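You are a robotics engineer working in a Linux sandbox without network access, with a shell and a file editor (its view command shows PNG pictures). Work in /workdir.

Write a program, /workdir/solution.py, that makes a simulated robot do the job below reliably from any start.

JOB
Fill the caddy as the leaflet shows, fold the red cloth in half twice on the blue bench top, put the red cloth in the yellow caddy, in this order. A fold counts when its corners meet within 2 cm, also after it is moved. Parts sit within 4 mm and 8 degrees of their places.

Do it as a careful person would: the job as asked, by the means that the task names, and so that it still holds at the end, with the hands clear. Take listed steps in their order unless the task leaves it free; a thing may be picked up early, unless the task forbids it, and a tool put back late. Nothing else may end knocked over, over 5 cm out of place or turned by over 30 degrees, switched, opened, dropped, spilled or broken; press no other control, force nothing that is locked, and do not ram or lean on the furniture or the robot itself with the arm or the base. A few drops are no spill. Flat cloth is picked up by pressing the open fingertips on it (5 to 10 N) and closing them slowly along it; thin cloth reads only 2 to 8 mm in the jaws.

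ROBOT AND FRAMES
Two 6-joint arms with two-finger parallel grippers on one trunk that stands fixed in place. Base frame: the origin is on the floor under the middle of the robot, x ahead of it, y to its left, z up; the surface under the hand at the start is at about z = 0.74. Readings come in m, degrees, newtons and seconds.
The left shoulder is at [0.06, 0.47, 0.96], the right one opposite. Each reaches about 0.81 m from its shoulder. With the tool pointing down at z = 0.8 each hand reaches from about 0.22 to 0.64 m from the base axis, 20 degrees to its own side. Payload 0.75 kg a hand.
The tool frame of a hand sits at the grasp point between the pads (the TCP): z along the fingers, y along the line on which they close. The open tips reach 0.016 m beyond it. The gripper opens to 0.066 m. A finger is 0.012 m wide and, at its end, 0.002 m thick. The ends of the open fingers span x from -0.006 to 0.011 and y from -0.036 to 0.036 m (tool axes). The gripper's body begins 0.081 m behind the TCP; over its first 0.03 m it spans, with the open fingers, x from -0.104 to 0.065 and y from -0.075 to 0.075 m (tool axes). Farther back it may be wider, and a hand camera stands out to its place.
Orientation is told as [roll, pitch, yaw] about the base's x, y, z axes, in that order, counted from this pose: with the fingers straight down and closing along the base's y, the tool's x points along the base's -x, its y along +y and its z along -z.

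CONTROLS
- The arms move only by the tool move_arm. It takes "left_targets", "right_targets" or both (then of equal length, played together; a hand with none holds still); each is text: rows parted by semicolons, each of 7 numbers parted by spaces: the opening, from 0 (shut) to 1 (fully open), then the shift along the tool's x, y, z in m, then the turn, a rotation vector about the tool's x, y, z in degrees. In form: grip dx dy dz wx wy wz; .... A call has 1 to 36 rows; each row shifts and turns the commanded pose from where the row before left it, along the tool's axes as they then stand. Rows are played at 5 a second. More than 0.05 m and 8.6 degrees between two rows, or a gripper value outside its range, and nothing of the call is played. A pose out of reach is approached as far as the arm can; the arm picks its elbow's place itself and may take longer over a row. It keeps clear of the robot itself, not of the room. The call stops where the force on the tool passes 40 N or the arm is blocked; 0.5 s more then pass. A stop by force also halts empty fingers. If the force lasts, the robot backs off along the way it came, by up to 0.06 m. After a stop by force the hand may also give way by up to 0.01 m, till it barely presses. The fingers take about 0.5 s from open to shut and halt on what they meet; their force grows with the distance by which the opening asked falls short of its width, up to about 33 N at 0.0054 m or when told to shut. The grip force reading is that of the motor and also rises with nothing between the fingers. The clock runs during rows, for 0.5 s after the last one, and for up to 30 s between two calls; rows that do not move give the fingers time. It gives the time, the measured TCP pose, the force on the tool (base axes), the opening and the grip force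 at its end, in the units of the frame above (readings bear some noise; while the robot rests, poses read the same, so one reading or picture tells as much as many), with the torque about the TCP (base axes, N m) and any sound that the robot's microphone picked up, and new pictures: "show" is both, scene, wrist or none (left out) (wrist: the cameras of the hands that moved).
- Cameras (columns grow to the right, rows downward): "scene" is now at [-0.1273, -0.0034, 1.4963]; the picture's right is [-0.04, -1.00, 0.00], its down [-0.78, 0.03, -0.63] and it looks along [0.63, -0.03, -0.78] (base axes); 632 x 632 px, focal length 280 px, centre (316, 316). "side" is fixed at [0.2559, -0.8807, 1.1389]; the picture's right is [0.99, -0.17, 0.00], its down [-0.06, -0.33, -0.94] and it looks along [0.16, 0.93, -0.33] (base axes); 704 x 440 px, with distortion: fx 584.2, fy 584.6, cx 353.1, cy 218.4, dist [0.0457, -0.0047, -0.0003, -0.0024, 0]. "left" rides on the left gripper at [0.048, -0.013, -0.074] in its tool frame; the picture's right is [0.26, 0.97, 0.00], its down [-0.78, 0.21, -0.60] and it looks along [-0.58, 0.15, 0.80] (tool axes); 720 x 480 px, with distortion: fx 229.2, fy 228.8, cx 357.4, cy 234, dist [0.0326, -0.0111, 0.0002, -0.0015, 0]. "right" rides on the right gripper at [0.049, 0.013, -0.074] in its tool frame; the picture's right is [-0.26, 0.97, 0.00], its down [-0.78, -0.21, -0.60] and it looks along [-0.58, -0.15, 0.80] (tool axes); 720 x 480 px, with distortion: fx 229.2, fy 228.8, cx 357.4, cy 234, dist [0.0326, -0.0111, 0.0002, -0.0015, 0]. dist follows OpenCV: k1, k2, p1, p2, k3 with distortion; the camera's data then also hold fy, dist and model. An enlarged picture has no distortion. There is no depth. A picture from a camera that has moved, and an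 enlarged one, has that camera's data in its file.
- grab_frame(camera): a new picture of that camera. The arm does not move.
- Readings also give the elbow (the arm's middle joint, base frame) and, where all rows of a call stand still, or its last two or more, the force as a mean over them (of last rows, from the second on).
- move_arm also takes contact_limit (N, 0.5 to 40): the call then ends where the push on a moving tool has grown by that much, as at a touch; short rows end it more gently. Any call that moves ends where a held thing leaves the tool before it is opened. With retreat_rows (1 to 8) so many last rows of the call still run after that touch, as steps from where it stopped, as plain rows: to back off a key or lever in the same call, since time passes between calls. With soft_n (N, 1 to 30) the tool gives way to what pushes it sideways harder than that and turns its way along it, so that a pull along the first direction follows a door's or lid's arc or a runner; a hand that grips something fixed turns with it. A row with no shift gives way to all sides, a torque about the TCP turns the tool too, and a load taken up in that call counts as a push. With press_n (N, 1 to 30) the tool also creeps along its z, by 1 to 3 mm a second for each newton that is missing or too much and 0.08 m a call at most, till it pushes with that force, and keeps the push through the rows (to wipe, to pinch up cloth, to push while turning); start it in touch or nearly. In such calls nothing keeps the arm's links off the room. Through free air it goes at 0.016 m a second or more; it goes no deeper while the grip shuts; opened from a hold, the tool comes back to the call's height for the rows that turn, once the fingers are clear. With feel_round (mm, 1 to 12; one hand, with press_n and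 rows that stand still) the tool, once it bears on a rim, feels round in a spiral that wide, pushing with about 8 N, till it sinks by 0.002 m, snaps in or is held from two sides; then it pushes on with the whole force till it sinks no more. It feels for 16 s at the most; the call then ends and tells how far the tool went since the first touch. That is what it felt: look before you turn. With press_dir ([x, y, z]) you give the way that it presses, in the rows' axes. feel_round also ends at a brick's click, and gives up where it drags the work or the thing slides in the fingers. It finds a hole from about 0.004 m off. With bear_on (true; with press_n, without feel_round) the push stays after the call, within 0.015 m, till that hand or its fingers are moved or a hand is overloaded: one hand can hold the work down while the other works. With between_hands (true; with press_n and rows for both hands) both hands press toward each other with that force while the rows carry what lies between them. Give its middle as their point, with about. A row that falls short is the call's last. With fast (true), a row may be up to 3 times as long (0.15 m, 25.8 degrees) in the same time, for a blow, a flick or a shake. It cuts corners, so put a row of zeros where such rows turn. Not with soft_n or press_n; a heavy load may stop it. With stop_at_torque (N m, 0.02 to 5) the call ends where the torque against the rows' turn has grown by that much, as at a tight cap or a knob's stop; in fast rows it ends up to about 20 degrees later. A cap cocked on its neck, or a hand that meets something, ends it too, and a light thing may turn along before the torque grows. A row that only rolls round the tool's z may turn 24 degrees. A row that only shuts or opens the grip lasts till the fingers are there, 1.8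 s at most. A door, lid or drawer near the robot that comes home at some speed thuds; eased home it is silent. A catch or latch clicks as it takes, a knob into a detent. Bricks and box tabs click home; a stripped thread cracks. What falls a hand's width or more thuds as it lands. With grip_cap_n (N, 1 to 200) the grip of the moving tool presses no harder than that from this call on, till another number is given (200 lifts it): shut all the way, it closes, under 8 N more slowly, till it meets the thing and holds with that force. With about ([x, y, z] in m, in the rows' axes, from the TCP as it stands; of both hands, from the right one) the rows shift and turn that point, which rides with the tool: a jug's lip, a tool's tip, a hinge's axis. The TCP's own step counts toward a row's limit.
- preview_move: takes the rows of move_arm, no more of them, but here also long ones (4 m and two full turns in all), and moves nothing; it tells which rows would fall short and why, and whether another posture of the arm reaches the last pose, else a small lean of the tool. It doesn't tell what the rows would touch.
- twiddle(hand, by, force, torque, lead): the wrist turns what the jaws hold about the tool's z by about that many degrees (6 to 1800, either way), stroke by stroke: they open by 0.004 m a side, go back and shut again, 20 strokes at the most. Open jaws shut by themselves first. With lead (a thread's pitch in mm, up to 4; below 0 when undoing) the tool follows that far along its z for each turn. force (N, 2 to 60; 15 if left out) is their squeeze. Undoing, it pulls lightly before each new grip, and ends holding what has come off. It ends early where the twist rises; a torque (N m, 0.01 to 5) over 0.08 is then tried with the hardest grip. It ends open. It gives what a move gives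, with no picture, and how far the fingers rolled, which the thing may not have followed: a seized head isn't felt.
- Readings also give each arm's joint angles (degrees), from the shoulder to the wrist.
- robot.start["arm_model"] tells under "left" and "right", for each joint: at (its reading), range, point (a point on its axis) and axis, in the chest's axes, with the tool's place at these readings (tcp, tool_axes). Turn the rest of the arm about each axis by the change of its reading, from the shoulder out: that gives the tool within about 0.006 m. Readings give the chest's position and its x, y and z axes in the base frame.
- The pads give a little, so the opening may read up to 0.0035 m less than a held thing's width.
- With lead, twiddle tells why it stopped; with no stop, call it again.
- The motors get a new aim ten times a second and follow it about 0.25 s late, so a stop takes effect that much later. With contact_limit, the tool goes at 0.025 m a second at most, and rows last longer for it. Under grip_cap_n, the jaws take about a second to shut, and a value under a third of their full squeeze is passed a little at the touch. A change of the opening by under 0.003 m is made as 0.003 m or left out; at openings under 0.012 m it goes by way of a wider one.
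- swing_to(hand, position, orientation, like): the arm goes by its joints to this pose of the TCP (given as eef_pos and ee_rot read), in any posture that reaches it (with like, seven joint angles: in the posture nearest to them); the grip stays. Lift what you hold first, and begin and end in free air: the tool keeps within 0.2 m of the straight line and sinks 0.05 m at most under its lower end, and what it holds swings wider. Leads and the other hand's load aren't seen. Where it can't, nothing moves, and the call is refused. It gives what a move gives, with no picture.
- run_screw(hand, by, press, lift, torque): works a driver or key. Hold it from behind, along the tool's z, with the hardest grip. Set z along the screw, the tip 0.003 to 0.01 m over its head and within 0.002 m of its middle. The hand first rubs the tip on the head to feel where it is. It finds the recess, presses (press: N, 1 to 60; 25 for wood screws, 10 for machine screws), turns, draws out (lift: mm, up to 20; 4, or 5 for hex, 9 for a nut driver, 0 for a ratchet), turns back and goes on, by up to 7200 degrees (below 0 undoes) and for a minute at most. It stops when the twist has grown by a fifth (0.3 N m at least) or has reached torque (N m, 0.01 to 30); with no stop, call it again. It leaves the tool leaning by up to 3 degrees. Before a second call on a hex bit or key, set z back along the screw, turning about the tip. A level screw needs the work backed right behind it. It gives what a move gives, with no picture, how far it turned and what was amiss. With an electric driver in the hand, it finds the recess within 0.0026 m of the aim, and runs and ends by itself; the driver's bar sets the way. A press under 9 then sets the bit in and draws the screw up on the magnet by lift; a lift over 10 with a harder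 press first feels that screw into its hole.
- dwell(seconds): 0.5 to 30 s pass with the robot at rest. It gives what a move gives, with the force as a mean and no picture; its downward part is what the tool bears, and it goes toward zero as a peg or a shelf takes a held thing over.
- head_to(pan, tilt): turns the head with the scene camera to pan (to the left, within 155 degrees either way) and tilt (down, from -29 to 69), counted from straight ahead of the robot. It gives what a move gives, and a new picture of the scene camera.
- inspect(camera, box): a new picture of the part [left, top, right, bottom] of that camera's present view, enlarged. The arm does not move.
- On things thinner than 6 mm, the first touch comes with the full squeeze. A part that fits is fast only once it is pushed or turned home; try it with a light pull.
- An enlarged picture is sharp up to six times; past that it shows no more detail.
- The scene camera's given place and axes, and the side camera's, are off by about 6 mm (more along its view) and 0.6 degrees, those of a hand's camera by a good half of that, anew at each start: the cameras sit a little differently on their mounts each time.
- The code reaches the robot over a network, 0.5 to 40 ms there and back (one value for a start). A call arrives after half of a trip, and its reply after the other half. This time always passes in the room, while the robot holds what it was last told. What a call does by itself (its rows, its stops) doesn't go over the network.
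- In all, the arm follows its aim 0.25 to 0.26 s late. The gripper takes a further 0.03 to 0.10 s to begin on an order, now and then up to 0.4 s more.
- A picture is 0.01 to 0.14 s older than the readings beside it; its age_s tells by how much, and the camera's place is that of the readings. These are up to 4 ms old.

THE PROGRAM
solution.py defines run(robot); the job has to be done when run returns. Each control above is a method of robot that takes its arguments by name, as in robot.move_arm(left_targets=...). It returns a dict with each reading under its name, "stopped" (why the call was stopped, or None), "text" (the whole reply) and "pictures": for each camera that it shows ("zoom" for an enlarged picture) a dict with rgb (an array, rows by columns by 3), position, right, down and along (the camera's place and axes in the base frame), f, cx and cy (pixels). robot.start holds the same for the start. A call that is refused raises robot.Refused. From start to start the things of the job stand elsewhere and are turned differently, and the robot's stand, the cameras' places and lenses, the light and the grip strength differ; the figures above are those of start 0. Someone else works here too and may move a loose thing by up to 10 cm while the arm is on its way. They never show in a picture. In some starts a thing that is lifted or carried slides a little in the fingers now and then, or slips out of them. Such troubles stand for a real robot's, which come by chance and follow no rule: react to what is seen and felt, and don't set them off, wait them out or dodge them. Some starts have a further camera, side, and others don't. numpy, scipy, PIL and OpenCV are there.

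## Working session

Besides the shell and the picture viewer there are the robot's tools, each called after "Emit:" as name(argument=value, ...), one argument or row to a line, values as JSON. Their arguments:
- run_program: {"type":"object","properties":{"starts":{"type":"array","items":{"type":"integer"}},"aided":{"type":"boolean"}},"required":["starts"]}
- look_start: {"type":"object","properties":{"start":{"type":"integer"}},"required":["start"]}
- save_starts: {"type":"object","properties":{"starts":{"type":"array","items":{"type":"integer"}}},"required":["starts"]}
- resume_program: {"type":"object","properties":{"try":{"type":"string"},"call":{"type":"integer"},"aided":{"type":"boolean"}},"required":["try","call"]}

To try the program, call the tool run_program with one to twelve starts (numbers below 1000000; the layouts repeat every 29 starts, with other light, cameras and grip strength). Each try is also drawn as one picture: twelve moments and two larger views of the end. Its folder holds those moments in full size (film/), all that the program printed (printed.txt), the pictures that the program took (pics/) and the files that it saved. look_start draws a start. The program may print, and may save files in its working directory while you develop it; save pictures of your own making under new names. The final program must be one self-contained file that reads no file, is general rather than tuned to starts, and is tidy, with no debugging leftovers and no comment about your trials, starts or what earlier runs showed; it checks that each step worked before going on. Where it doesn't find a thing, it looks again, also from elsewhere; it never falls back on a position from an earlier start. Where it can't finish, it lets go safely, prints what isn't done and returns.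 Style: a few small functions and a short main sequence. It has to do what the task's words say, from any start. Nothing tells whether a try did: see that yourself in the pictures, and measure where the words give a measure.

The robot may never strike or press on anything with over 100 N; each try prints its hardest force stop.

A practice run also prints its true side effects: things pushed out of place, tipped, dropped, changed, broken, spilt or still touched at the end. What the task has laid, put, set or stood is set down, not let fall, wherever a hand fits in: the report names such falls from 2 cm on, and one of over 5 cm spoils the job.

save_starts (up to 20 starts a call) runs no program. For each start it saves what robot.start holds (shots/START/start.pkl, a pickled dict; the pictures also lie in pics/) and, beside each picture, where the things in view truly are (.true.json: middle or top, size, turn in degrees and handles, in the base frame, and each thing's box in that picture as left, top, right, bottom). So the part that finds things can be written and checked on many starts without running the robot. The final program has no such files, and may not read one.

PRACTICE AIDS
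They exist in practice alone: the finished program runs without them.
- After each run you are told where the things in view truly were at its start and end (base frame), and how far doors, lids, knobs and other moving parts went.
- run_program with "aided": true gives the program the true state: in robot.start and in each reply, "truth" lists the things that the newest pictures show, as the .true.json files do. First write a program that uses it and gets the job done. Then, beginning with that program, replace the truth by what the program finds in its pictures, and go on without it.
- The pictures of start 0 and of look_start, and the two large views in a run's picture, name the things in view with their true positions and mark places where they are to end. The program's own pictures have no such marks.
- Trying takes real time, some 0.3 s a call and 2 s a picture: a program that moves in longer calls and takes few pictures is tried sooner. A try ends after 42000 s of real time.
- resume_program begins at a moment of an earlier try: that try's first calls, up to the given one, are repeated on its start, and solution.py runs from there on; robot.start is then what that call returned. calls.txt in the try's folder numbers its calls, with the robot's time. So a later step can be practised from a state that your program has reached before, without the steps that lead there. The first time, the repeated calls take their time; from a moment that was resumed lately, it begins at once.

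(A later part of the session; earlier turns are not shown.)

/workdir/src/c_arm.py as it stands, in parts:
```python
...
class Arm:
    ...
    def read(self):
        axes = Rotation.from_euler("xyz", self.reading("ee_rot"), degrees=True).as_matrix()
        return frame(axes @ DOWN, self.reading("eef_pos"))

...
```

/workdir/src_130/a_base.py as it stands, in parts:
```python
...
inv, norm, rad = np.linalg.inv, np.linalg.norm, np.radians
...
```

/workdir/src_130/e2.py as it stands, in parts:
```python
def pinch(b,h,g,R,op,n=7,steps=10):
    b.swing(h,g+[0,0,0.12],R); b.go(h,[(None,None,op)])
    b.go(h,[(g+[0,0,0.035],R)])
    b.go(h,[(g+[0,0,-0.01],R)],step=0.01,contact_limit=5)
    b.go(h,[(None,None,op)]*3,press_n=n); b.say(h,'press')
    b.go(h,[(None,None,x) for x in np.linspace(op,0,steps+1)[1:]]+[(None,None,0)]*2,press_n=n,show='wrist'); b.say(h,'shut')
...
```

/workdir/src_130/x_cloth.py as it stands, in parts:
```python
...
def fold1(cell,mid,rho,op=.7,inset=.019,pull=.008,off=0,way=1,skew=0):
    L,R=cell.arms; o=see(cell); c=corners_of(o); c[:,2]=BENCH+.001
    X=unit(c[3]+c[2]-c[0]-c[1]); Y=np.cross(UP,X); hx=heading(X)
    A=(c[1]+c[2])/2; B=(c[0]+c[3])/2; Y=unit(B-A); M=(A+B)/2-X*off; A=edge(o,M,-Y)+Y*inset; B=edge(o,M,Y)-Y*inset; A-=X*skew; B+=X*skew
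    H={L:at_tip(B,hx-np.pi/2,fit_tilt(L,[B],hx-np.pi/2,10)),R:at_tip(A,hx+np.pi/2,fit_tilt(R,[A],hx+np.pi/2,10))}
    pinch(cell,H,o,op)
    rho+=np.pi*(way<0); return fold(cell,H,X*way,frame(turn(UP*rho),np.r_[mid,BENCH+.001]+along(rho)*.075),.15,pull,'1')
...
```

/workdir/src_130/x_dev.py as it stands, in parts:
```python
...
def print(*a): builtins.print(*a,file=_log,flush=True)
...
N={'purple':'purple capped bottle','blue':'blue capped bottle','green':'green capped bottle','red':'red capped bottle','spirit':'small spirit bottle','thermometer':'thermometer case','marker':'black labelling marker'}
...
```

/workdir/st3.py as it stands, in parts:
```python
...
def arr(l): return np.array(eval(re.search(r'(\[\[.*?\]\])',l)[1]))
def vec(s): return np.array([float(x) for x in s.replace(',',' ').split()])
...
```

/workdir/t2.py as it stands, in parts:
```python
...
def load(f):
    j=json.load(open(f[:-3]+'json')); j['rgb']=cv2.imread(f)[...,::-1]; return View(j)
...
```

```bash
cd /workdir && sed -n 1,80p src/x_dev.py | cut -c1-330; ls runs/136_start257/pics | wc -l; ls runs/136_start257/pics | tail -8; cat shots/0/pics/*scene.true.json | python3 -c "
import json,sys
for t in json.load(sys.stdin):
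    if 'bench' in str(t)[:60]: print(t)"; df -h /workdir | tail -1
```

```text
import pickle
np.set_printoptions(precision=3,suppress=True,linewidth=170)
TRUTH={}
import builtins
_log=open('log.txt','w')
def print(*a): builtins.print(*a,file=_log,flush=True)
_call=Cell.call
def _note(r):
    for t in r.get('truth') or []: TRUTH[t['name']+('T' if 'top' in t else '')]=t
def _spy(self,control,**a):
    r=_call(self,control,**a); _note(r)
    if r.get('stopped'): print('STOP',r['time_s'],r['stopped'][:90],[(r[s+'_eef_pos'],r[s+'_force']) for s in ('left','right') if s+' hand' in r['stopped']])
    extra=[l for l in r['text'].split('\n') if not l.startswith(('left_','right_','time_s','chest','head pan','truth','left joints','right joints','stopped','stops so')) and l.strip()]
    if extra and control in ('move_arm','swing_to'): print('TEXT',r.get('time_s'),' | '.join(extra)[:260])
    return r
Cell.call=_spy
U=np.repeat([1e3,57.3],3)
LAYS=np.array([[0.455, -0.2, 0.384, 0.258], [0.51, -0.227, 0.398, 0.266], [0.509, -0.284, 0.399, 0.239], [0.534, -0.249, 0.385, 0.236], [0.44, -0.045, 0.404, 0.432], [0.511, -0.257, 0.401, 0.272], [0.56, -0.494, 0.455, 0.02], [0.455, -0.35, 0.384, 0.06], [0.557, -0.21, 0.459, 0.298], [0.496, -0.358, 0.41, 0.104], [0.455, -0.2, 0
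def layout():
    return int(np.argmin(norm(LAYS-[*TRUTH['yellow caddy']['centre'][:2],*TRUTH['red cloth']['centre'][:2]],axis=1)))
def say(arm,tag='',goal=None):
    H=arm.hand()
    print(tag,arm.side[0],'t',arm.cell.reply['time_s'],H[:3,3],'' if goal is None else (gap(goal,H)*U).round(1),'F',arm.reading('force'),'gap',arm.reading('finger_gap'),arm.reading('gripper_force'))
def to_scene(cell):
    t=TRUTH['yellow caddy']; return cell.caddy@inv(frame(turn(UP*rad(t['yaw'])),(*t['centre'][:2],BENCH)))
def cloth_old(cell,tag='',pic=True):
    if not hasattr(cell,'cbox'):
        m=np.array(TRUTH['red cloth']['centre']); cell.cbox=m+np.array([[-.2,.25,0],[.2,-.25,0],[.2,.25,.12],[-.2,-.25,0]])
    if pic: cell.scene(cell.cbox)
    t=TRUTH['red cloth']; c=apply(cell.G,t['own_corners'])
    print(tag,'cloth',(c-[0,0,.74]).__mul__(1000).round().astype(int).tolist(),t['top_z'],t.get('lies_open')); return c

def guarded(f):
    def run(robot):
        try: f(robot)
        except Exception:
            import traceback; print(traceback.format_exc()[-700:])
    return run
N={'purple':'purple capped bottle','blue':'blue capped bottle','green':'green capped bottle','red':'red capped bottle','spirit':'small spirit bottle','thermometer':'thermometer case','marker':'black labelling marker'}
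D=[]
def keep(tag,v,arm,part,**more):
    D.append(dict(tag=tag,k=part.name,rgb=cv2.imencode('.png',v.rgb.astype(np.uint8))[1],pose=v.pose,focal=v.focal,centre=v.centre,dist=v.dist,hand=arm.hand(),truth=dict(TRUTH.get(N[part.name],{})),caddy=arm.cell.caddy,**more))
    pickle.dump(D[-1],open('d.pkl','ab'))
def err(cell,part,pose):
    t=TRUTH.get(N[part.name])
    if not t: return ''
    return ((apply(pose,UP*part.height/2)-apply(cell.G,t['centre']))*1e3).round(1),round((np.degrees(heading(pose[:,0])-heading(cell.G[:,0]))-t['yaw']+90+180)%360-180),t['tilt']
def again(robot):
    """pop the next queued experiment and rebuild the cell of its try"""
    import os,types
    jobs=eval(open('/workdir/queue.txt').read())
    here=np.array(robot.start['left_joint angles']); t=robot.start['time_s']
    for i,(name,kw) in enumerate(jobs):
        if not any(abs(float(l.split()[1])-t)<.11 and 'swing_to' in l for l in open(f'/workdir/runs/{name}/calls.txt') if l[0].isdigit()): continue
        try: os.close(os.open(f'/workdir/q/{i}',os.O_CREAT|os.O_EXCL)); break
        except FileExistsError: pass
    print('JOB',i,name,kw)
    s=pickle.load(open(f"/workdir/runs/{kw.pop('state',name)}/{kw.pop('file','state')}.pkl","rb"))
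    first=s.get('start') or pickle.load(open(f"/workdir/shots/{name.split('start')[1]}/start.pkl",'rb'))
    cell=Cell(types.SimpleNamespace(start=first)); cell.robot,cell.reply,cell.first,cell.more=robot,robot.start,first,s.get('more',{}); _note(first)
    cell.caddy,cell.G,cell.scene_error=s['caddy'],s['G'],s['se']
    for a,e in zip(cell.arms,s['errors']): a.errors,a.doubt,a.aim,a.leaning=e; a.grip=.45
    cell.lenses['scene']=View(cell.call('head_to',pan=s.get('pan',0),tilt=50)['pictures']['scene'])
    return cell,kw
372
668_zoom.json
668_zoom.png
669_zoom.json
669_zoom.png
670_scene.json
670_scene.png
671_zoom.json
671_zoom.png
/dev/vda        252G   16G   66G  19% /
```

```bash
cd /workdir && grep -n "class Cloth" -A95 src/b_*.py | cut -d- -f3- | cut -c1-200
```

```text
src/b_view.py:213:class Cloth:
    """The cloth as a picture shows it. Its corners go near left, near right, far right, far left."""

    def __init__(self, view):
        self.outline = view.outline(redness(view.rgb) > 0.2, BENCH + 0.002)
        self.view = view #DEV
        angle = rad((cv2.minAreaRect(self.outline[:, :2].astype(np.float32))[2] + 45) % 90 - 45)
        self.corners = np.array([self.outline[np.argmax(self.outline @ along(angle + way))]
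                                 for way in rad([135, 225, 315, 45])])
        self.middle = self.corners.mean(0)
        self.leftward = unit(self.corners[0] - self.corners[1])
        self.ahead = np.cross(self.leftward, UP)
        self.width = norm(self.corners[0] - self.corners[1])
        self.sides = norm(self.corners[[3, 2]] - self.corners[[0, 1]], axis=1)
        self.depth = self.sides.max()

    def rim(self, point, way):
        """Where the outline is met from a point within it, along a way."""
        offsets = self.outline - point
        ahead = offsets[(np.abs(offsets @ np.cross(UP, way)) < 0.02) & (offsets @ way > 0)] @ way
        if not len(ahead):
            raise Trouble("the cloth is out of shape")
        return point + way * np.median(ahead)

    def side_frame(self, right, length):
        """A frame at a right corner, with its y along the near or far side there, fitted over some length."""
        across, onward = ((self.outline - self.corners[right]) @ way for way in (self.leftward, self.ahead))
        side = (np.abs(onward) < 0.035) & (across > 0.02) & (across < length)
        if side.sum() < 10:
            raise Trouble("the cloth is out of shape")
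        return on_bench(self.corner(right), heading(self.ahead) - np.polyfit(across[side], onward[side], 1)[0])

    def corner(self, which, later=None):
        """A corner of the box that holds all the layers there, in this picture or a later one."""
        ways, outline = np.array([self.ahead, self.leftward]), (Cloth(later) if later else self).outline
        ways *= np.sign(ways @ (self.corners[which] - self.middle))[:, None]
        corner = outline[np.argmax(outline @ ways.sum(0))]
        near = outline[norm(outline - corner, axis=1) < 0.04]
        return np.percentile(near @ ways.T, 92, axis=0) @ ways + UP * BENCH

    def shows(self, view):
        """Whether another picture has red all over the cloth's inner part, wherever no finger hides it."""
        rgb = sample(view.rgb, view.pixel(0.7 * self.outline[None] + 0.3 * self.middle))
        red = redness(rgb)[rgb.max(-1) > 70] > 0.2
        return red.sum() > 0.9 * len(red)

    def fit(self, view):
        """The camera pose from which the outline looks as it does, its information, and the edges met."""
        red, edges = redness(view.rgb), np.stack([self.outline[:-12:8], self.outline[12::8]])

        def strength(pixels):
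            rows = sample(red, pixels)
            return (rows[:, :-4] - rows[:, 4:]) / 0.1 * (sample(view.rgb.max(2), pixels)[:, 4:] > 70)

        x, information, met = fit_edges(lambda x: view.pixel(edges, view.pose @ nudge(x)),
                                        strength, np.repeat([0.008, 0.015], 3), (24, 12, 6, 4))
        return view.pose @ nudge(x), information, met


def find_brink(view, xs, ys):
    """Which of the ys is the bench's left edge, where its blue gives way to the pale wall beyond."""
    rgb = sample(view.rgb, view.pixel(np.stack(np.broadcast_arrays(xs[:, None], ys, BENCH), -1)))
    inner, outer = rgb[:, :-8] + 1, rgb[:, 8:] + 1
    steps = np.log(outer[..., 0] / inner[..., 0])
    fading = np.log(inner[..., 2] / outer[..., 2]) + steps
    steps = np.where((inner[..., 2] > np.maximum(inner[..., 0], 70)) & (fading > 0.1), steps, 0)
    score = np.convolve(np.nan_to_num(steps).clip(0).mean(0), np.ones(5) / 5, "same")
    if score.max() < 0.03:
        raise Trouble("the bench's edge isn't in view")
    return ys[4 + score.argmax()]
```

```bash
cd /workdir && cat > st5.py <<'E'
import sys; sys.argv=['','115','0']
from st3 import *
import pickle
T=[];N=[]
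for o in R:
    try: s=pickle.load(open(f"runs/{o['n']}/fold1.pkl",'rb'))
    except: continue
    b=[t for t in s['start']['truth'] if 'bench' in t['name']][0]
    L=open(f"runs/{o['n']}/log.txt").read()
    y=float(re.search(r'brink (\S+)',L)[1]); G=s['G']; yt=(G@[.39,b['top'][1]+.625,.74,1])[1]
    ge=(yt-y)*1e3
    if o['S']>33: continue
    plan=34+o['miss'][1]-10.5
    low=o['f2'][2:,1].mean()
    T.append([o['f2'][:2,1].mean()-low, ge, low+o['len']-(o['drift'][1]-2.5)-ge, o['e'][:2,1].mean()-ge,-o['tool'][[0,3],2].mean()-plan-ge*.7, o['f2'][:2,1].mean()+o['len']-o['drift'][1]-ge, o['shut'][1],o['shut'][2],o['len'],o['miss'][1],o['drift'][1],o['sw'][1],y*1e3,o['e'][:2,2].mean(),(o['f2']-o['e'])[2:,1].mean()]); N.append(o['n'])
T=np.array(T); names='dy ge low eY tab flap shutY shutZ len miss drift sw y droop moved'.split()
print(b)
for i,n in enumerate(names): print(n.ljust(8),T[:,i].mean().round(1),T[:,i].std().round(1),'corr',np.corrcoef(T.T)[i].round(2)*10)
for cols in ([6],[6,8],[6,8,10],[6,7,8,10],[6,7,8,9,10,11,12],[2],[4],[2,4],[2,4,6],[2,3,6],[2,3,4,6,8,10,11,13]):
    X=np.c_[T[:,cols]-T[:,cols].mean(0),np.ones(len(T))]; w=np.linalg.lstsq(X,T[:,0],rcond=None)[0]; print([names[c] for c in cols],w.round(2).tolist(),(X@w-T[:,0]).std().round(2))
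for i in np.argsort(T[:,0])[np.r_[0:8,-8:0]]: print(N[i],T[i])
E
python3 st5.py
```

```text
{'name': 'blue bench top', 'top': [0.56, 0.005, 0.74], 'size': [1.23, 0.7], 'yaw': -90.0}
dy       1.6 4.6 corr [10.   3.3 -7.3 -6.7 -6.1  5.2  3.7  3.  -2.6  0.7  2.2 -0.7  3.4 -0.2 -2.7]
ge       0.1 4.3 corr [ 3.3 10.  -4.6 -2.1 -2.2 -0.9  1.2  2.1 -5.3 -1.7  0.5  2.6  0.3  2.9  0.5]
low      3.4 4.0 corr [-7.3 -4.6 10.   4.   2.7  2.  -0.2  0.   3.4 -0.7 -5.3 -2.5  0.8  0.1  2.2]
eY       -8.5 1.5 corr [-6.7 -2.1  4.  10.   6.9 -4.6 -2.1 -2.   0.2 -3.2 -1.2  1.2 -3.   2.1  1.2]
tab      -7.2 2.6 corr [-6.1 -2.2  2.7  6.9 10.  -5.5 -5.7 -3.6  1.2 -2.3  1.   1.  -4.2  1.8  2.2]
flap     2.6 3.2 corr [ 5.2 -0.9  2.  -4.6 -5.5 10.   5.1  4.4  0.5  0.2 -3.4 -4.2  6.  -0.1 -1.2]
shutY    1.6 1.3 corr [ 3.7  1.2 -0.2 -2.1 -5.7  5.1 10.   3.2 -1.4 -0.5 -1.6 -1.1  2.5 -0.3 -1.2]
shutZ    5.2 1.2 corr [ 3.   2.1  0.  -2.  -3.6  4.4  3.2 10.  -0.8  0.7 -3.7 -1.4  3.5  0.3 -3.2]
len      391.4 2.3 corr [-2.6 -5.3  3.4  0.2  1.2  0.5 -1.4 -0.8 10.  -0.3  0.6 -0.1 -1.3  0.2 -1.4]
miss     -1.0 2.2 corr [ 0.7 -1.7 -0.7 -3.2 -2.3  0.2 -0.5  0.7 -0.3 10.  -0.4 -3.3 -2.7 -8.7 -2.2]
drift    3.9 3.8 corr [ 2.2  0.5 -5.3 -1.2  1.  -3.4 -1.6 -3.7  0.6 -0.4 10.   2.2 -3.9 -0.1  5.4]
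sw       0.3 2.2 corr [-0.7  2.6 -2.5  1.2  1.  -4.2 -1.1 -1.4 -0.1 -3.3  2.2 10.  -1.2  4.7  1.7]
y        681.8 71.7 corr [ 3.4  0.3  0.8 -3.  -4.2  6.   2.5  3.5 -1.3 -2.7 -3.9 -1.2 10.   2.6 -1.7]
droop    -6.7 2.7 corr [-0.2  2.9  0.1  2.1  1.8 -0.1 -0.3  0.3  0.2 -8.7 -0.1  4.7  2.6 10.   2.4]
moved    1.2 3.4 corr [-2.7  0.5  2.2  1.2  2.2 -1.2 -1.2 -3.2 -1.4 -2.2  5.4  1.7 -1.7  2.4 10. ]
['shutY'] [1.36, 1.64] 4.28
['shutY', 'len'] [1.25, -0.42, 1.64] 4.17
['shutY', 'len', 'drift'] [1.42, -0.44, 0.37, 1.64] 3.94
['shutY', 'shutZ', 'len', 'drift'] [1.09, 1.27, -0.43, 0.5, 1.64] 3.68
['shutY', 'shutZ', 'len', 'miss', 'drift', 'sw', 'y'] [0.94, 0.89, -0.34, 0.42, 0.67, -0.04, 0.03, 1.64] 3.26
['low'] [-0.84, 1.64] 3.15
['tab'] [-1.1, 1.64] 3.65
['low', 'tab'] [-0.7, -0.8, 1.64] 2.43
['low', 'tab', 'shutY'] [-0.73, -0.63, 0.58, 1.64] 2.36
['low', 'eY', 'shutY'] [-0.66, -1.15, 1.02, 1.64] 2.17
['low', 'eY', 'tab', 'shutY', 'len', 'drift', 'sw', 'droop'] [-0.79, -0.85, -0.23, 0.7, 0.03, -0.09, -0.55, 0.33, 1.64] 1.85
136_start255 [ -9.   -7.9   9.4  -5.6  -1.1  -2.1  -0.3   4.2 395.   -0.4   0.   -3.7 641.7  -8.   -3. ]
136_start251 [ -6.5   0.5  10.5  -7.5  -5.4   1.5   2.8   4.5 394.   -3.9   2.    1.1 639.7  -4.5   3.5]
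121_start204 [ -6.  -19.7  15.7  -6.8  -3.9   7.2  -0.5   5.1 398.    1.2  -1.   -6.5 752.5 -13.   -2.5]
134_start244 [ -5.5  -1.8   6.8  -6.7  -6.2  -1.2   1.3   4.6 393.   -0.6  -2.    2.8 531.1  -8.   -3.5]
121_start224 [ -5.    0.8   8.7  -6.3  -3.6   1.2   1.3   5.2 390.   -1.    4.    0.3 591.4  -6.5   6.5]
121_start209 [ -5.    3.8   4.7  -7.8  -4.3  -2.8  -0.5   4.6 390.   -0.9   5.    0.8 524.9  -6.    5.5]
121_start212 [ -4.5   1.6   5.9  -8.1  -7.5  -1.1   2.3   5.  392.    0.9   4.   -1.2 630.6  -8.    3. ]
134_start241 [ -2.5   0.6   8.9  -6.1  -4.7   3.9   1.9   3.3 392.   -4.2   5.   -0.4 634.   -4.5   6. ]
117_start162 [  6.5  -3.1   1.1  -9.9  -8.9   5.1   2.6   5.1 394.   -3.   12.    1.3 730.6  -4.    6.5]
117_start161 [  6.5  -0.8  -1.2  -7.2  -4.7   2.8   0.6   4.9 392.   -2.2   4.   -0.  629.2  -6.   -4.5]
115_start160 [  7.    5.4  -3.9  -9.4  -5.8   0.6  -0.    6.  389.    1.5  10.   -0.  628.   -9.    2.5]
115_start150 [  8.    2.4  -0.4 -10.4  -9.3   5.1   2.5   5.3 389.    2.1   4.    1.5 717.5 -10.5  -0.5]
115_start162 [  8.5  -4.4   2.4 -10.1  -9.2   8.4   2.5   5.9 395.   -2.8   8.    0.2 731.8  -4.5   3. ]
121_start188 [ 10.   -0.5  -4.  -12.  -16.8   3.5   3.7   2.8 391.    1.7  11.   -3.6 634.5 -14.    0.5]
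117_start179 [ 10.5   3.8   2.2 -13.3 -12.8  10.2   2.1   8.  389.    5.7   1.   -5.4 721.5 -14.   -1. ]
115_start159 [ 13.5   5.6  -8.6 -10.1  -7.1   2.4   1.1   5.4 395.   -2.8   8.   -0.1 631.   -4.   -7. ]
```

```bash
cd /workdir && cat > st6.py <<'E'
import sys; sys.argv=['','115','0']
from st3 import *
for o in R:
    L=open(f"runs/{o['n']}/log.txt").read()
    D=[[vec(b) for b in re.findall(r'\[(.*?)\]',l)] for l in re.findall(r'^drift .*',L,re.M)][:5]
    if len(D[0])<2: continue
    mid=arr(re.search(r'^F mid.*',L,re.M)[0]); al=re.findall(r'^align (.*)',L,re.M)
    m=lambda k:(k-o['e'])[2:,1].astype(int).tolist()
    print(o['n'][:3],o['n'][9:],'in',*D[0][0][:2].astype(int),m(o['fs']),'drift',*[int(d[1][1]-2.5-D[0][0][1]*(np.linalg.norm(D[0][0])>4)) for d in D],m(mid),m(o['fl']),m(o['f2']),'d',(o['f2'][:2].mean(0)-o['f2'][2:].mean(0))[:2].tolist(),'al',al[0],'low0',o['e'][2:,1].mean()+o['len'])
E
python3 st6.py | sed 's/, /,/g'
```

```text
115 147 in 0 0 [3,2] drift 2 [3,2] [2,0] [0,-1] d [4.0,4.0] al [-5,6,0] low0 7.0
115 150 in 0 0 [0,0] drift 1 [0,0] [-1,-1] [0,-1] d [3.5,8.0] al [-3,2,0] low0 4.0
115 152 in 0 2 [3,3] drift 6 [3,3] [2,2] [1,2] d [0.0,5.0] al [-2,7,0] low0 1.5
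115 157 in 0 3 [4,4] drift 9 [4,3] [-1,-1] [2,2] d [-7.0,-1.5] al [0,3,0] low0 5.0
115 159 in -1 1 [4,3] drift 5 [4,4] [-9,-9] [-7,-7] d [5.0,13.5] al [-3,1,0] low0 9.5
115 160 in 0 3 [3,3] drift 7 [4,3] [-1,-1] [3,2] d [3.5,7.0] al [-4,1,0] low0 6.5
115 161 in -1 2 [3,3] drift 5 [3,3] [3,3] [3,3] d [5.0,3.0] al [-3,3,0] low0 3.5
115 162 in -2 2 [4,4] drift 5 [4,4] [1,1] [3,3] d [-0.5,8.5] al [-2,0,0] low0 0.5
115 163 in 0 0 [1,1] drift 7 [7,7] [7,7] [7,6] d [5.0,0.0] al [-4,3,0] low0 -0.5
115 169 in 0 0 [1,1] drift 2 [1,1] [0,0] [1,1] d [0.0,5.0] al [0,1,0] low0 6.5
115 170 in -2 1 [4,3] drift 7 [6,5] [5,5] [7,7] d [-6.0,-0.5] al [-4,1,0] low0 1.0
117 157 in 1 4 [3,4] drift 2 [3,4] [0,0] [1,1] d [-1.5,-2.0] al [0,3,0] low0 4.0
117 159 in -2 2 [3,3] drift 0 [3,3] [2,2] [3,3] d [3.5,-0.5] al [-3,1,0] low0 9.0
117 161 in -1 1 [2,2] drift 1 [4,3] [-5,-6] [-4,-5] d [-9.5,6.5] al [-1,1,0] low0 4.0
117 162 in -4 5 [8,9] drift 4 [7,9] [6,7] [6,7] d [-0.5,6.5] al [1,0,0] low0 1.0
117 172 in 0 0 [0,1] drift -1 [0,0] [-1,0] [-2,-1] d [2.5,4.5] al [0,0,0] low0 8.5
117 176 in 0 0 [0,1] drift -1 [0,0] [-1,-1] [1,1] d [-1.5,-0.5] al [-3,1,0] low0 3.0
117 177 in 0 0 [0,0] drift 0 [0,0] [-1,-1] [-1,-1] d [0.5,4.0] al [-1,2,0] low0 0.5
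117 179 in 0 0 [0,0] drift -1 [0,0] [-1,-1] [-1,-1] d [5.5,10.5] al [-5,2,0] low0 5.5
117 182 in -1 1 [2,2] drift 0 [2,1] [2,1] [2,1] d [2.5,5.5] al [-6,4,0] low0 2.5
117 187 in -1 0 [2,3] drift 0 [2,3] [2,2] [2,2] d [-0.5,-1.0] al [0,1,0] low0 9.5
118 161 in 0 3 [4,4] drift 0 0 0 0 0 [4,4] [4,3] [4,3] d [-5.5,-3.0] al [-1,1,0] low0 3.0
119 159 in 0 3 [4,4] drift 0 0 0 0 0 [4,4] [3,3] [6,5] d [3.0,-4.0] al [-7,0,0] low0 9.5
121 188 in 2 8 [11,9] drift 7 7 7 0 [11,9] [-1,-3] [1,0] d [0.0,10.0] al [-8,7,0] low0 3.5
121 201 in 0 0 [0,0] drift 0 0 0 -1 [0,0] [-1,-1] [1,0] d [-5.0,2.5] al [-1,1,0] low0 2.0
121 203 in -1 2 [5,3] drift 0 0 0 0 [5,3] [3,0] [5,3] d [-1.5,5.0] al [-5,0,0] low0 3.0
121 204 in 0 0 [0,0] drift 0 -3 -3 -3 [0,0] [0,-5] [0,-5] d [-18.0,-6.0] al [0,1,0] low0 -5.0
121 209 in 1 3 [4,4] drift 2 2 2 2 [4,4] [4,3] [6,5] d [-0.5,-5.0] al [-4,3,0] low0 5.5
121 212 in -1 3 [4,4] drift 1 1 1 1 [4,4] [3,3] [3,3] d [-1.5,-4.5] al [-3,-1,0] low0 6.0
121 213 in -1 1 [1,2] drift 0 0 0 0 [1,2] [0,0] [0,0] d [-5.0,1.0] al [-3,0,0] low0 -2.0
121 214 in 0 0 [1,0] drift -1 -1 -1 -2 [1,0] [0,-1] [0,-1] d [0.0,6.0] al [-4,0,0] low0 0.5
121 216 in -1 0 [2,2] drift -1 -1 -1 -2 [2,2] [1,1] [1,1] d [1.0,0.0] al [1,1,0] low0 9.0
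121 223 in 0 0 [2,2] drift 0 0 0 -1 [2,2] [1,1] [3,3] d [-1.5,1.0] al [-5,1,0] low0 2.5
121 224 in -1 2 [3,3] drift 1 1 1 1 [4,3] [3,3] [7,6] d [-2.0,-5.0] al [-2,1,0] low0 4.5
121 225 in 0 5 [5,5] drift 2 2 2 -1 [5,5] [-2,-2] [0,0] d [-1.5,-2.0] al [2,1,0] low0 6.5
134 240 in -1 0 [2,2] drift 0 0 0 0 0 [2,2] [0,0] [0,0] d [1.5,1.5] al [-3,1,0] low0 6.5
134 241 in -1 3 [5,6] drift 2 2 2 2 2 [5,5] [4,4] [6,6] d [-2.5,-2.5] al [-10,2,0] low0 6.0
134 242 in 0 0 [0,0] drift 0 0 0 -2 -3 [0,-1] [-3,-4] [-3,-4] d [0.0,3.5] al [-1,-1,0] low0 5.0
134 243 in 0 0 [1,0] drift 0 0 0 0 0 [1,0] [0,-1] [0,-1] d [2.5,3.0] al [-4,0,0] low0 3.0
134 244 in 0 4 [5,5] drift 3 3 3 0 -4 [5,5] [-5,-6] [-3,-4] d [-3.0,-5.5] al [0,4,0] low0 4.0
134 245 in -1 0 [1,1] drift 0 0 0 0 0 [1,1] [0,0] [0,0] d [-0.5,4.0] al [2,2,0] low0 0.5
134 246 in 0 2 [3,3] drift 2 2 2 2 2 [3,3] [3,2] [6,5] d [2.0,-1.0] al [-2,0,0] low0 2.5
134 247 in 0 2 [3,2] drift 2 2 2 0 -4 [3,3] [-8,-8] [-5,-5] d [3.0,-0.5] al [-4,2,0] low0 2.0
134 248 in 0 2 [4,3] drift 3 2 3 3 3 [4,3] [3,2] [5,4] d [7.5,2.0] al [-7,2,0] low0 5.5
134 249 in 0 0 [2,1] drift 0 0 0 0 0 [2,1] [1,0] [1,0] d [0.0,3.0] al [-2,0,0] low0 -1.0
134 250 in 0 0 [1,1] drift 0 0 0 -2 -3 [1,1] [-1,-1] [0,-1] d [-3.5,-1.5] al [-2,2,0] low0 2.0
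136 240 in 0 0 [0,1] drift 0 0 0 -1 0 [0,1] [-2,-2] [-2,-2] d [2.0,3.0] al [-3,1,0] low0 6.5
136 243 in 0 0 [0,0] drift 0 0 0 0 -1 [0,0] [-1,-1] [-1,-1] d [2.0,6.5] al [-4,0,0] low0 2.0
136 251 in -2 3 [6,6] drift 2 2 1 0 0 [6,6] [4,3] [4,3] d [-4.0,-6.5] al [2,2,0] low0 7.0
136 252 in -3 5 [7,9] drift 4 4 3 2 2 [7,8] [5,6] [8,9] d [2.5,0.0] al [-2,1,0] low0 4.5
136 253 in -1 3 [4,4] drift 4 4 4 3 3 [5,5] [5,5] [7,7] d [3.0,-2.5] al [-3,1,0] low0 1.0
136 254 in -1 2 [3,2] drift 2 2 2 2 2 [3,2] [3,2] [3,2] d [2.0,-2.0] al [-3,1,0] low0 1.0
136 255 in 0 3 [4,4] drift 3 3 3 0 -2 [5,4] [-5,-6] [-3,-3] d [0.5,-9.0] al [1,0,0] low0 2.0
136 256 in -2 2 [5,4] drift 2 2 2 1 0 [5,4] [3,1] [3,2] d [1.5,1.0] al [0,2,0] low0 2.5
136 257 in 0 0 [0,0] drift 0 0 -1 -1 -1 [-1,0] [-2,-1] [-1,-1] d [-19.0,87.0] al [-3,0,0] low0 2.5
136 258 in 0 1 [2,2] drift 1 1 1 1 1 [2,2] [2,2] [2,2] d [0.0,9.5] al [-3,1,0] low0 3.0
136 259 in 0 0 [0,1] drift 0 0 0 -1 -3 [0,0] [-3,-3] [-3,-3] d [-1.5,2.0] al [0,0,0] low0 5.5
136 260 in -5 2 [2,8] drift 1 1 1 0 0 [2,8] [-1,4] [-1,4] d [-13.5,-3.0] al [2,0,0] low0 -5.0
```

```bash
cd /workdir && cat > st7.py <<'E'
import glob,pickle,numpy as np
out=[]
for fn in sorted(glob.glob('runs/1[1-9][0-9]_*/pinch.pkl')):
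    f=open(fn,'rb')
    while True:
        try: p=pickle.load(f)
        except EOFError: break
        c=p['own']; u=c[0]-c[1]+c[3]-c[2]; u/=np.linalg.norm(u)
        il=(c[[0,3]].mean(0)-p['tips'][0])@u*1e3
        out.append((il,p['gaps'][0]*1e4,*((p['A'][0]-p['C'][0])*1e3),(p['C'][0]@[1,-1])*1e3,(p['A'][0]@[1,-1])*1e3))
A=np.array(out)
for lo,hi in ((0,12),(12,14.5),(14.5,16.5),(16.5,19),(19,21),(21,40)):
    B=A[(A[:,0]>=lo)&(A[:,0]<hi)]; print(lo,hi,len(B),B.mean(0).round(1),B.std(0).round(1),sorted(B[:,1].astype(int).tolist())[:5])
E
python3 st7.py; awk '/SAVE fill/,/SAVE fold1/' runs/136_start251/log.txt | cut -c1-220; grep -n -B12 -A3 "felt-in thermometer" runs/136_start258/log.txt | grep -v " low " | cut -c1-200 | head -40
```

```text
0 12 14 [ 9.6 20.3 21.9 18.9 -1.5  1.4] [ 2.8  1.3  3.4  4.2 10.3  6.8] [18, 19, 20, 20, 20]
12 14.5 21 [13.5 20.9 24.1 18.8 -2.2  3.1] [0.8 1.7 2.9 3.2 5.6 5.7] [17, 19, 19, 19, 19]
14.5 16.5 28 [15.4 20.8 24.9 18.5  0.6  7. ] [0.6 1.9 3.  2.9 6.8 7.5] [17, 18, 18, 19, 19]
16.5 19 20 [17.3 19.4 23.8 18.6 -1.5  3.8] [0.6 1.6 2.9 2.  7.2 7. ] [17, 17, 18, 18, 18]
19 21 17 [19.8 20.6 24.5 18.8 -3.1  2.6] [0.5 1.7 2.3 2.9 7.6 7.8] [18, 19, 19, 19, 20]
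21 40 6 [22.5 18.7 22.8 19.9 -4.8 -1.9] [0.9 0.7 3.5 3.  8.1 9.5] [18, 18, 18, 19, 19]
SAVE fill 334.1
C see 335.3 [251, 288, 1] rel [[22, -382, 1], [321, -374, 0], [299, 8, 0]] S 493 pairs 299 299 0.743 1.0 
  seen [[-2, -2], [-2, 0], [-4, 1], [-5, -2]] box-own [-4, -2] [-5, -1] size [297, 381] 3
C see 336.4 [251, 288, 1] rel [[22, -382, 1], [321, -374, 0], [299, 8, 0]] S 493 pairs 299 299 0.743 1.0 
  seen [[-2, -2], [-1, -1], [-4, 1], [-5, -2]] box-own [-4, -2] [-5, -1] size [297, 382] 3
sight left 118 165 [ 2.3 -3.7 -3.2 -0.2  0.4 -0. ] True
sight right 118 165 [-2.8  0.7 -1.5 -0.3  0.1  0.1] True
felt [-0. -1.] [3, -1, 1] [0.0, -1.2, 19.5]
felt [-0. -1.] [1, 0, 0] [5.4, 6.0, 17.0]
STOP 356.8 stopped in row 10 (right hand): the held thing left the tool; the commanded pose is now th [([0.4237, -0.0991, 0.7594], [-0.6, 0.1, 2.7])]
STOP 359.2 stopped in row 1 (right hand): the force on the tool passed its limit at 40 N (the reading [([0.4246, -0.0971, 0.763], [4.9, 4.1, 0.5])]
stopped in row 1 (right hand): the force on the tool passed its limit at 40 N (the readings are from after the stop); the commanded pose is now the measured one; trying again
C see 371.6 [259, 279, 1] rel [[35, -375, 1], [291, -372, 0], [294, 5, 0]] S 473 pairs 294 256 0.762 0.95 
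  seen [[-3, -1], [-2, 0], [-4, 1], [-4, -1]] box-own [-4, -2] [-5, -1] size [293, 375] 5
C see 372.6 [259, 279, 1] rel [[35, -375, 1], [291, -372, 0], [294, 5, 0]] S 473 pairs 294 256 0.762 0.95 
  seen [[-3, -1], [-2, 0], [-4, 1], [-4, -1]] box-own [-4, -2] [-5, -1] size [293, 375] 5
sight left 114 162 [ 1.1  0.1 -1.6 -0.2  0.2 -0. ] True
sight right 121 162 [-0.3  0.2 -0.3 -0.2 -0.  -0. ] True
felt [-0. -1.] [0, 1, 0] [8.0, -3.5, 19.5]
felt [-0. -1.] [0, 0, 0] [10.6, 9.7, 21.4]
STOP 393.3 stopped in row 10 (left hand): the held thing left the tool; the commanded pose is now the [([0.4077, 0.2664, 0.7585], [-1.8, 1.0, 5.4])]
STOP 394.4 stopped in row 1 (left hand): the held thing left the tool; the commanded pose is now the  [([0.4077, 0.2662, 0.7585], [-1.3, 0.7, 3.4])]
FIRM [(0.0027, 7.7)]
Q | t6 -6 [20, 18] =-7 g20 | t6 -5 [20, 22] =-3 g20
drawn [24, 59]
C see 425.4 [249, 281, 1] rel [[31, -379, 1], [307, -375, 0], [291, 6, 0]] S 485 pairs 291 276 0.755 0.99 
  seen [[-3, -2], [-2, 0], [-3, 1], [-4, -1]] box-own [-4, -2] [-5, -1] size [290, 378] 5
sight left 58 175 [-0.6 -0.4 -0.7 -0.2  0.1  0.1] True
felt [-0. -1.] [3, -4, 5] [5.7, -6.2, 13.3]
felt [-0. -1.] [0, 0, 2] [-1.5, 2.0, 12.9]
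slid l t 440.1 [0.511 0.043 0.759] [-6.2 -2.6  1.  -0.2  0.9 -0.1] F [-18.2, 13.9, 10.8] gap 0.0659 0.0
C see 445.5 [262, 274, 1] rel [[31, -372, 1], [316, -368, 0], [295, 14, 0]] S 485 pairs 295 285 0.747 1.0 
  seen [[-2, -1], [-3, 1], [-2, 1], [-4, -2]] box-own [-3, -1] [-6, -1] size [294, 372] 5
sight left 114 164 [ 2.   1.5  1.2 -0.2 -0.   0. ] True
sight right 110 164 [ 0.1 -0.  -0.2 -0.  -0.   0. ] True
felt [-0. -1.] [-2, 1, -2] [7.4, -4.6, 17.3]
felt [-0. -1.] [2, 0, 0] [0.1, -0.5, 13.0]
STOP 467.6 stopped in row 10 (left hand): the held thing left the tool; the commanded pose is now the [([0.4106, 0.2583, 0.7585], [-0.4, 0.4, 2.8])]
FIRM [(0.0027, 9.6)]
Q | t6 -6 [19, 21] =-4 g20 | t6 1 [15, 15] =0 g23
drawn [21, 25]
L hang left [19, 21, -127] [26, 6, -127] right [19, -3, -130] [21, -20, -118] pairs 17 21 bend [0.52, 0.63]
L down left [131, 22, -8] [136, 6, -6] right [113, -6, -9] [115, -20, -9] pairs 17 14 bend [0.22, 0.69]
C see 498.2 [466, 386, 1] rel [[-13, -382, 0], [-9, -396, 0], [5, -16, 2]] S 396 pairs 17 14 0.759 0.53 
  seen [[4, 3], [-1, -1], [-2, 1], [-4, -1]] box-own [-139, -9] [-144, -7] size [144, 377] -3
SAVE fold1 499.1
202-left thermometer 30.0
203-TEXT 321.1 the right tool went since the first touch: [-0.0033, -0.0049, -0.0043]
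204:felt-in thermometer 25.8
205-held 2 0.79 0.52 [ 2.9  3.7  4.2  2.1 -1.6  0. ] [ 33.8  22.3 -10.9   7.9 -11.1   0. ] foot [ 26.    0.9 108.4] cap [ 1.9 -0.2 -3. ]
206-hole 122 [-1.9  1.1 -0.9  0.2  0.1  0.1] [0.2 0.1 0.2]
207-held 0 0.72 0.44 [-4.2 -2.8 -0.2 -1.6  2.3 -0. ] [21.3 12.5 -0.5  4.8 -7.9  0.1] foot [ 30.7   2.3 107.6] cap [ 1.3 -0.3 -2.5]
--
223-left thermometer 28.9
224-TEXT 353.4 the right tool went since the first touch: [-0.003, -0.0023, -0.0041]
225:felt-in thermometer 24.9
226-held 7 0.42 0.52 [ 2.3  2.2  2.9  1.  -1.1  0. ] [ 35.   23.6 -10.9   8.5 -11.2   0.1] foot [ 26.9   1.9 105.7] cap [ 0.4 -0.3 -5.2]
227-hole 121 [-2.2  1.8 -0.6 -0.   0.1  0.1] [ 0.3  0.2 -0.4]
228-held 6 0.56 0.54 [-0.7  0.7  0.7  0.6  0.1  0. ] [ 26.9  17.2   7.4   9.7 -14.6  -0. ] foot [ 26.6   2.8 105. ] cap [ 0.9 -0.3 -6. ]
--
242-left thermometer 28.9
243-TEXT 383.9 the right tool went since the first touch: [0.0035, 0.0012, -0.0052]
244:felt-in thermometer 23.7
245-held 2 0.71 0.58 [ 2.6 -2.3  6.4 -1.2 -1.6 -0. ] [ 6.4  0.   7.1  0.2 -3.9  0. ] foot [25.3 -0.9 98.9] cap [ -0.2  -0.  -12.2]
246-hole 121 [-2.   1.2 -0.6  0.1  0.2  0. ] [0.4 0.3 0.4]
247-held 0 0.67 0.55 [-0.1  0.   0.5  0.2 -0.1  0. ] [22.1 13.6 -1.5  5.3 -8.3 -0. ] foot [25.2 -0.7 98.4] cap [  0.1   0.1 -12.8]
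--
261-left thermometer 12.1
262-TEXT 415.8 the right tool went since the first touch: [0.0012, 0.0019, -0.0024]
263:felt-in thermometer -1.5
264-over 150 0.4
265-seated thermometer 0.91 (array([-0.5,  1. ,  0.5]), 170, 0)
266-over 151 0.4
```

```bash
cd /workdir && cat > st8.py <<'E'
import sys; sys.argv=['','117','0']
from st3 import *
T=[]
for o in R:
    L=open(f"runs/{o['n']}/log.txt").read()
    D=[[vec(b) for b in re.findall(r'\[(.*?)\]',l)] for l in re.findall(r'^drift .*',L,re.M)][:5]
    if o['S']>28: continue
    i=D[0][0]; off=i*(np.linalg.norm(i)>4.1)+[3,2.5,0]
    d=(o['f2'][:2].mean(0)-o['f2'][2:].mean(0))
    if o['n'][:3]<'134': d[1]+= min(0,(o['fl']-o['fs'])[2:,1].mean()+1.5)*(1 if o['n'][:3]<'121' else .3)
    T.append([*(d-off)[:2],*i[:2],o['shut'][1],o['shut'][2],o['len']-391,o['miss'][1],float(re.search(r'brink (\S+)',L)[1])*1e3-680,o['shut'][0],*d[:2],o['sw'][1]])
T=np.array(T); names='dx0 dy0 inx iny shutY shutZ len miss y shutX dx dy sw'.split()
print(len(T),T.mean(0),T.std(0))
for t,cols in ((1,[3]),(1,[3,4]),(1,[8]),(1,[3,8]),(1,[3,4,8]),(1,[3,4,5]),(1,[3,4,6]),(1,[3,4,7]),(1,[3,4,12]),(1,[3,4,5,6,7,8]),(0,[2]),(0,[2,9]),(0,[2,6,9])):
    X=np.c_[T[:,cols],np.ones(len(T))]
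    if cols[0]==3: X[:,0]=X[:,0].clip(0,4)
    w=np.linalg.lstsq(X,T[:,t],rcond=None)[0]; print(names[t],[names[c] for c in cols],w.round(3).tolist(),(X@w-T[:,t]).std().round(2))
print(sorted(eval(x)[0] for o in R for x in re.findall(r'^drawn (.*)',open(f"runs/{o['n']}/log.txt").read(),re.M)))
E
python3 st8.py
```

```text
43 [-3.  -2.7 -0.5  1.7  1.8  5.3  0.3 -1.   1.5  1.8 -0.1  0.5  0.1] [ 3.2  4.3  1.   1.9  1.   1.3  2.   2.2 71.8  0.8  3.1  4.1  1.9]
dy0 ['iny'] [-2.084, 0.594] 2.89
dy0 ['iny', 'shutY'] [-1.979, 1.289, -1.857] 2.57
dy0 ['y'] [0.042, -2.715] 3.07
dy0 ['iny', 'y'] [-1.391, 0.019, -0.514] 2.75
dy0 ['iny', 'shutY', 'y'] [-1.862, 1.197, 0.003, -1.882] 2.56
dy0 ['iny', 'shutY', 'shutZ'] [-1.854, 1.23, 0.347, -3.795] 2.53
dy0 ['iny', 'shutY', 'len'] [-1.714, 1.074, -0.555, -1.708] 2.36
dy0 ['iny', 'shutY', 'miss'] [-1.979, 1.324, 0.156, -1.758] 2.54
dy0 ['iny', 'shutY', 'sw'] [-1.988, 1.156, -0.338, -1.575] 2.48
dy0 ['iny', 'shutY', 'shutZ', 'len', 'miss', 'y'] [-0.871, 0.511, 0.32, -0.688, 0.282, 0.02, -3.419] 2.2
dx0 ['inx'] [-0.592, -3.303] 3.18
dx0 ['inx', 'shutX'] [-0.521, -1.1, -1.281] 3.05
dx0 ['inx', 'len', 'shutX'] [-0.656, -0.366, -1.02, -1.375] 2.96
[12, 19, 20, 20, 21, 21, 21, 22, 22, 22, 23, 23, 23, 23, 23, 23, 24, 24, 24, 24, 24, 24, 24, 24, 24, 24, 25, 25, 25, 25, 25, 26, 26, 26, 26, 26, 26, 27, 27, 27, 27, 27, 28, 29, 29, 30, 30, 30, 31]
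```

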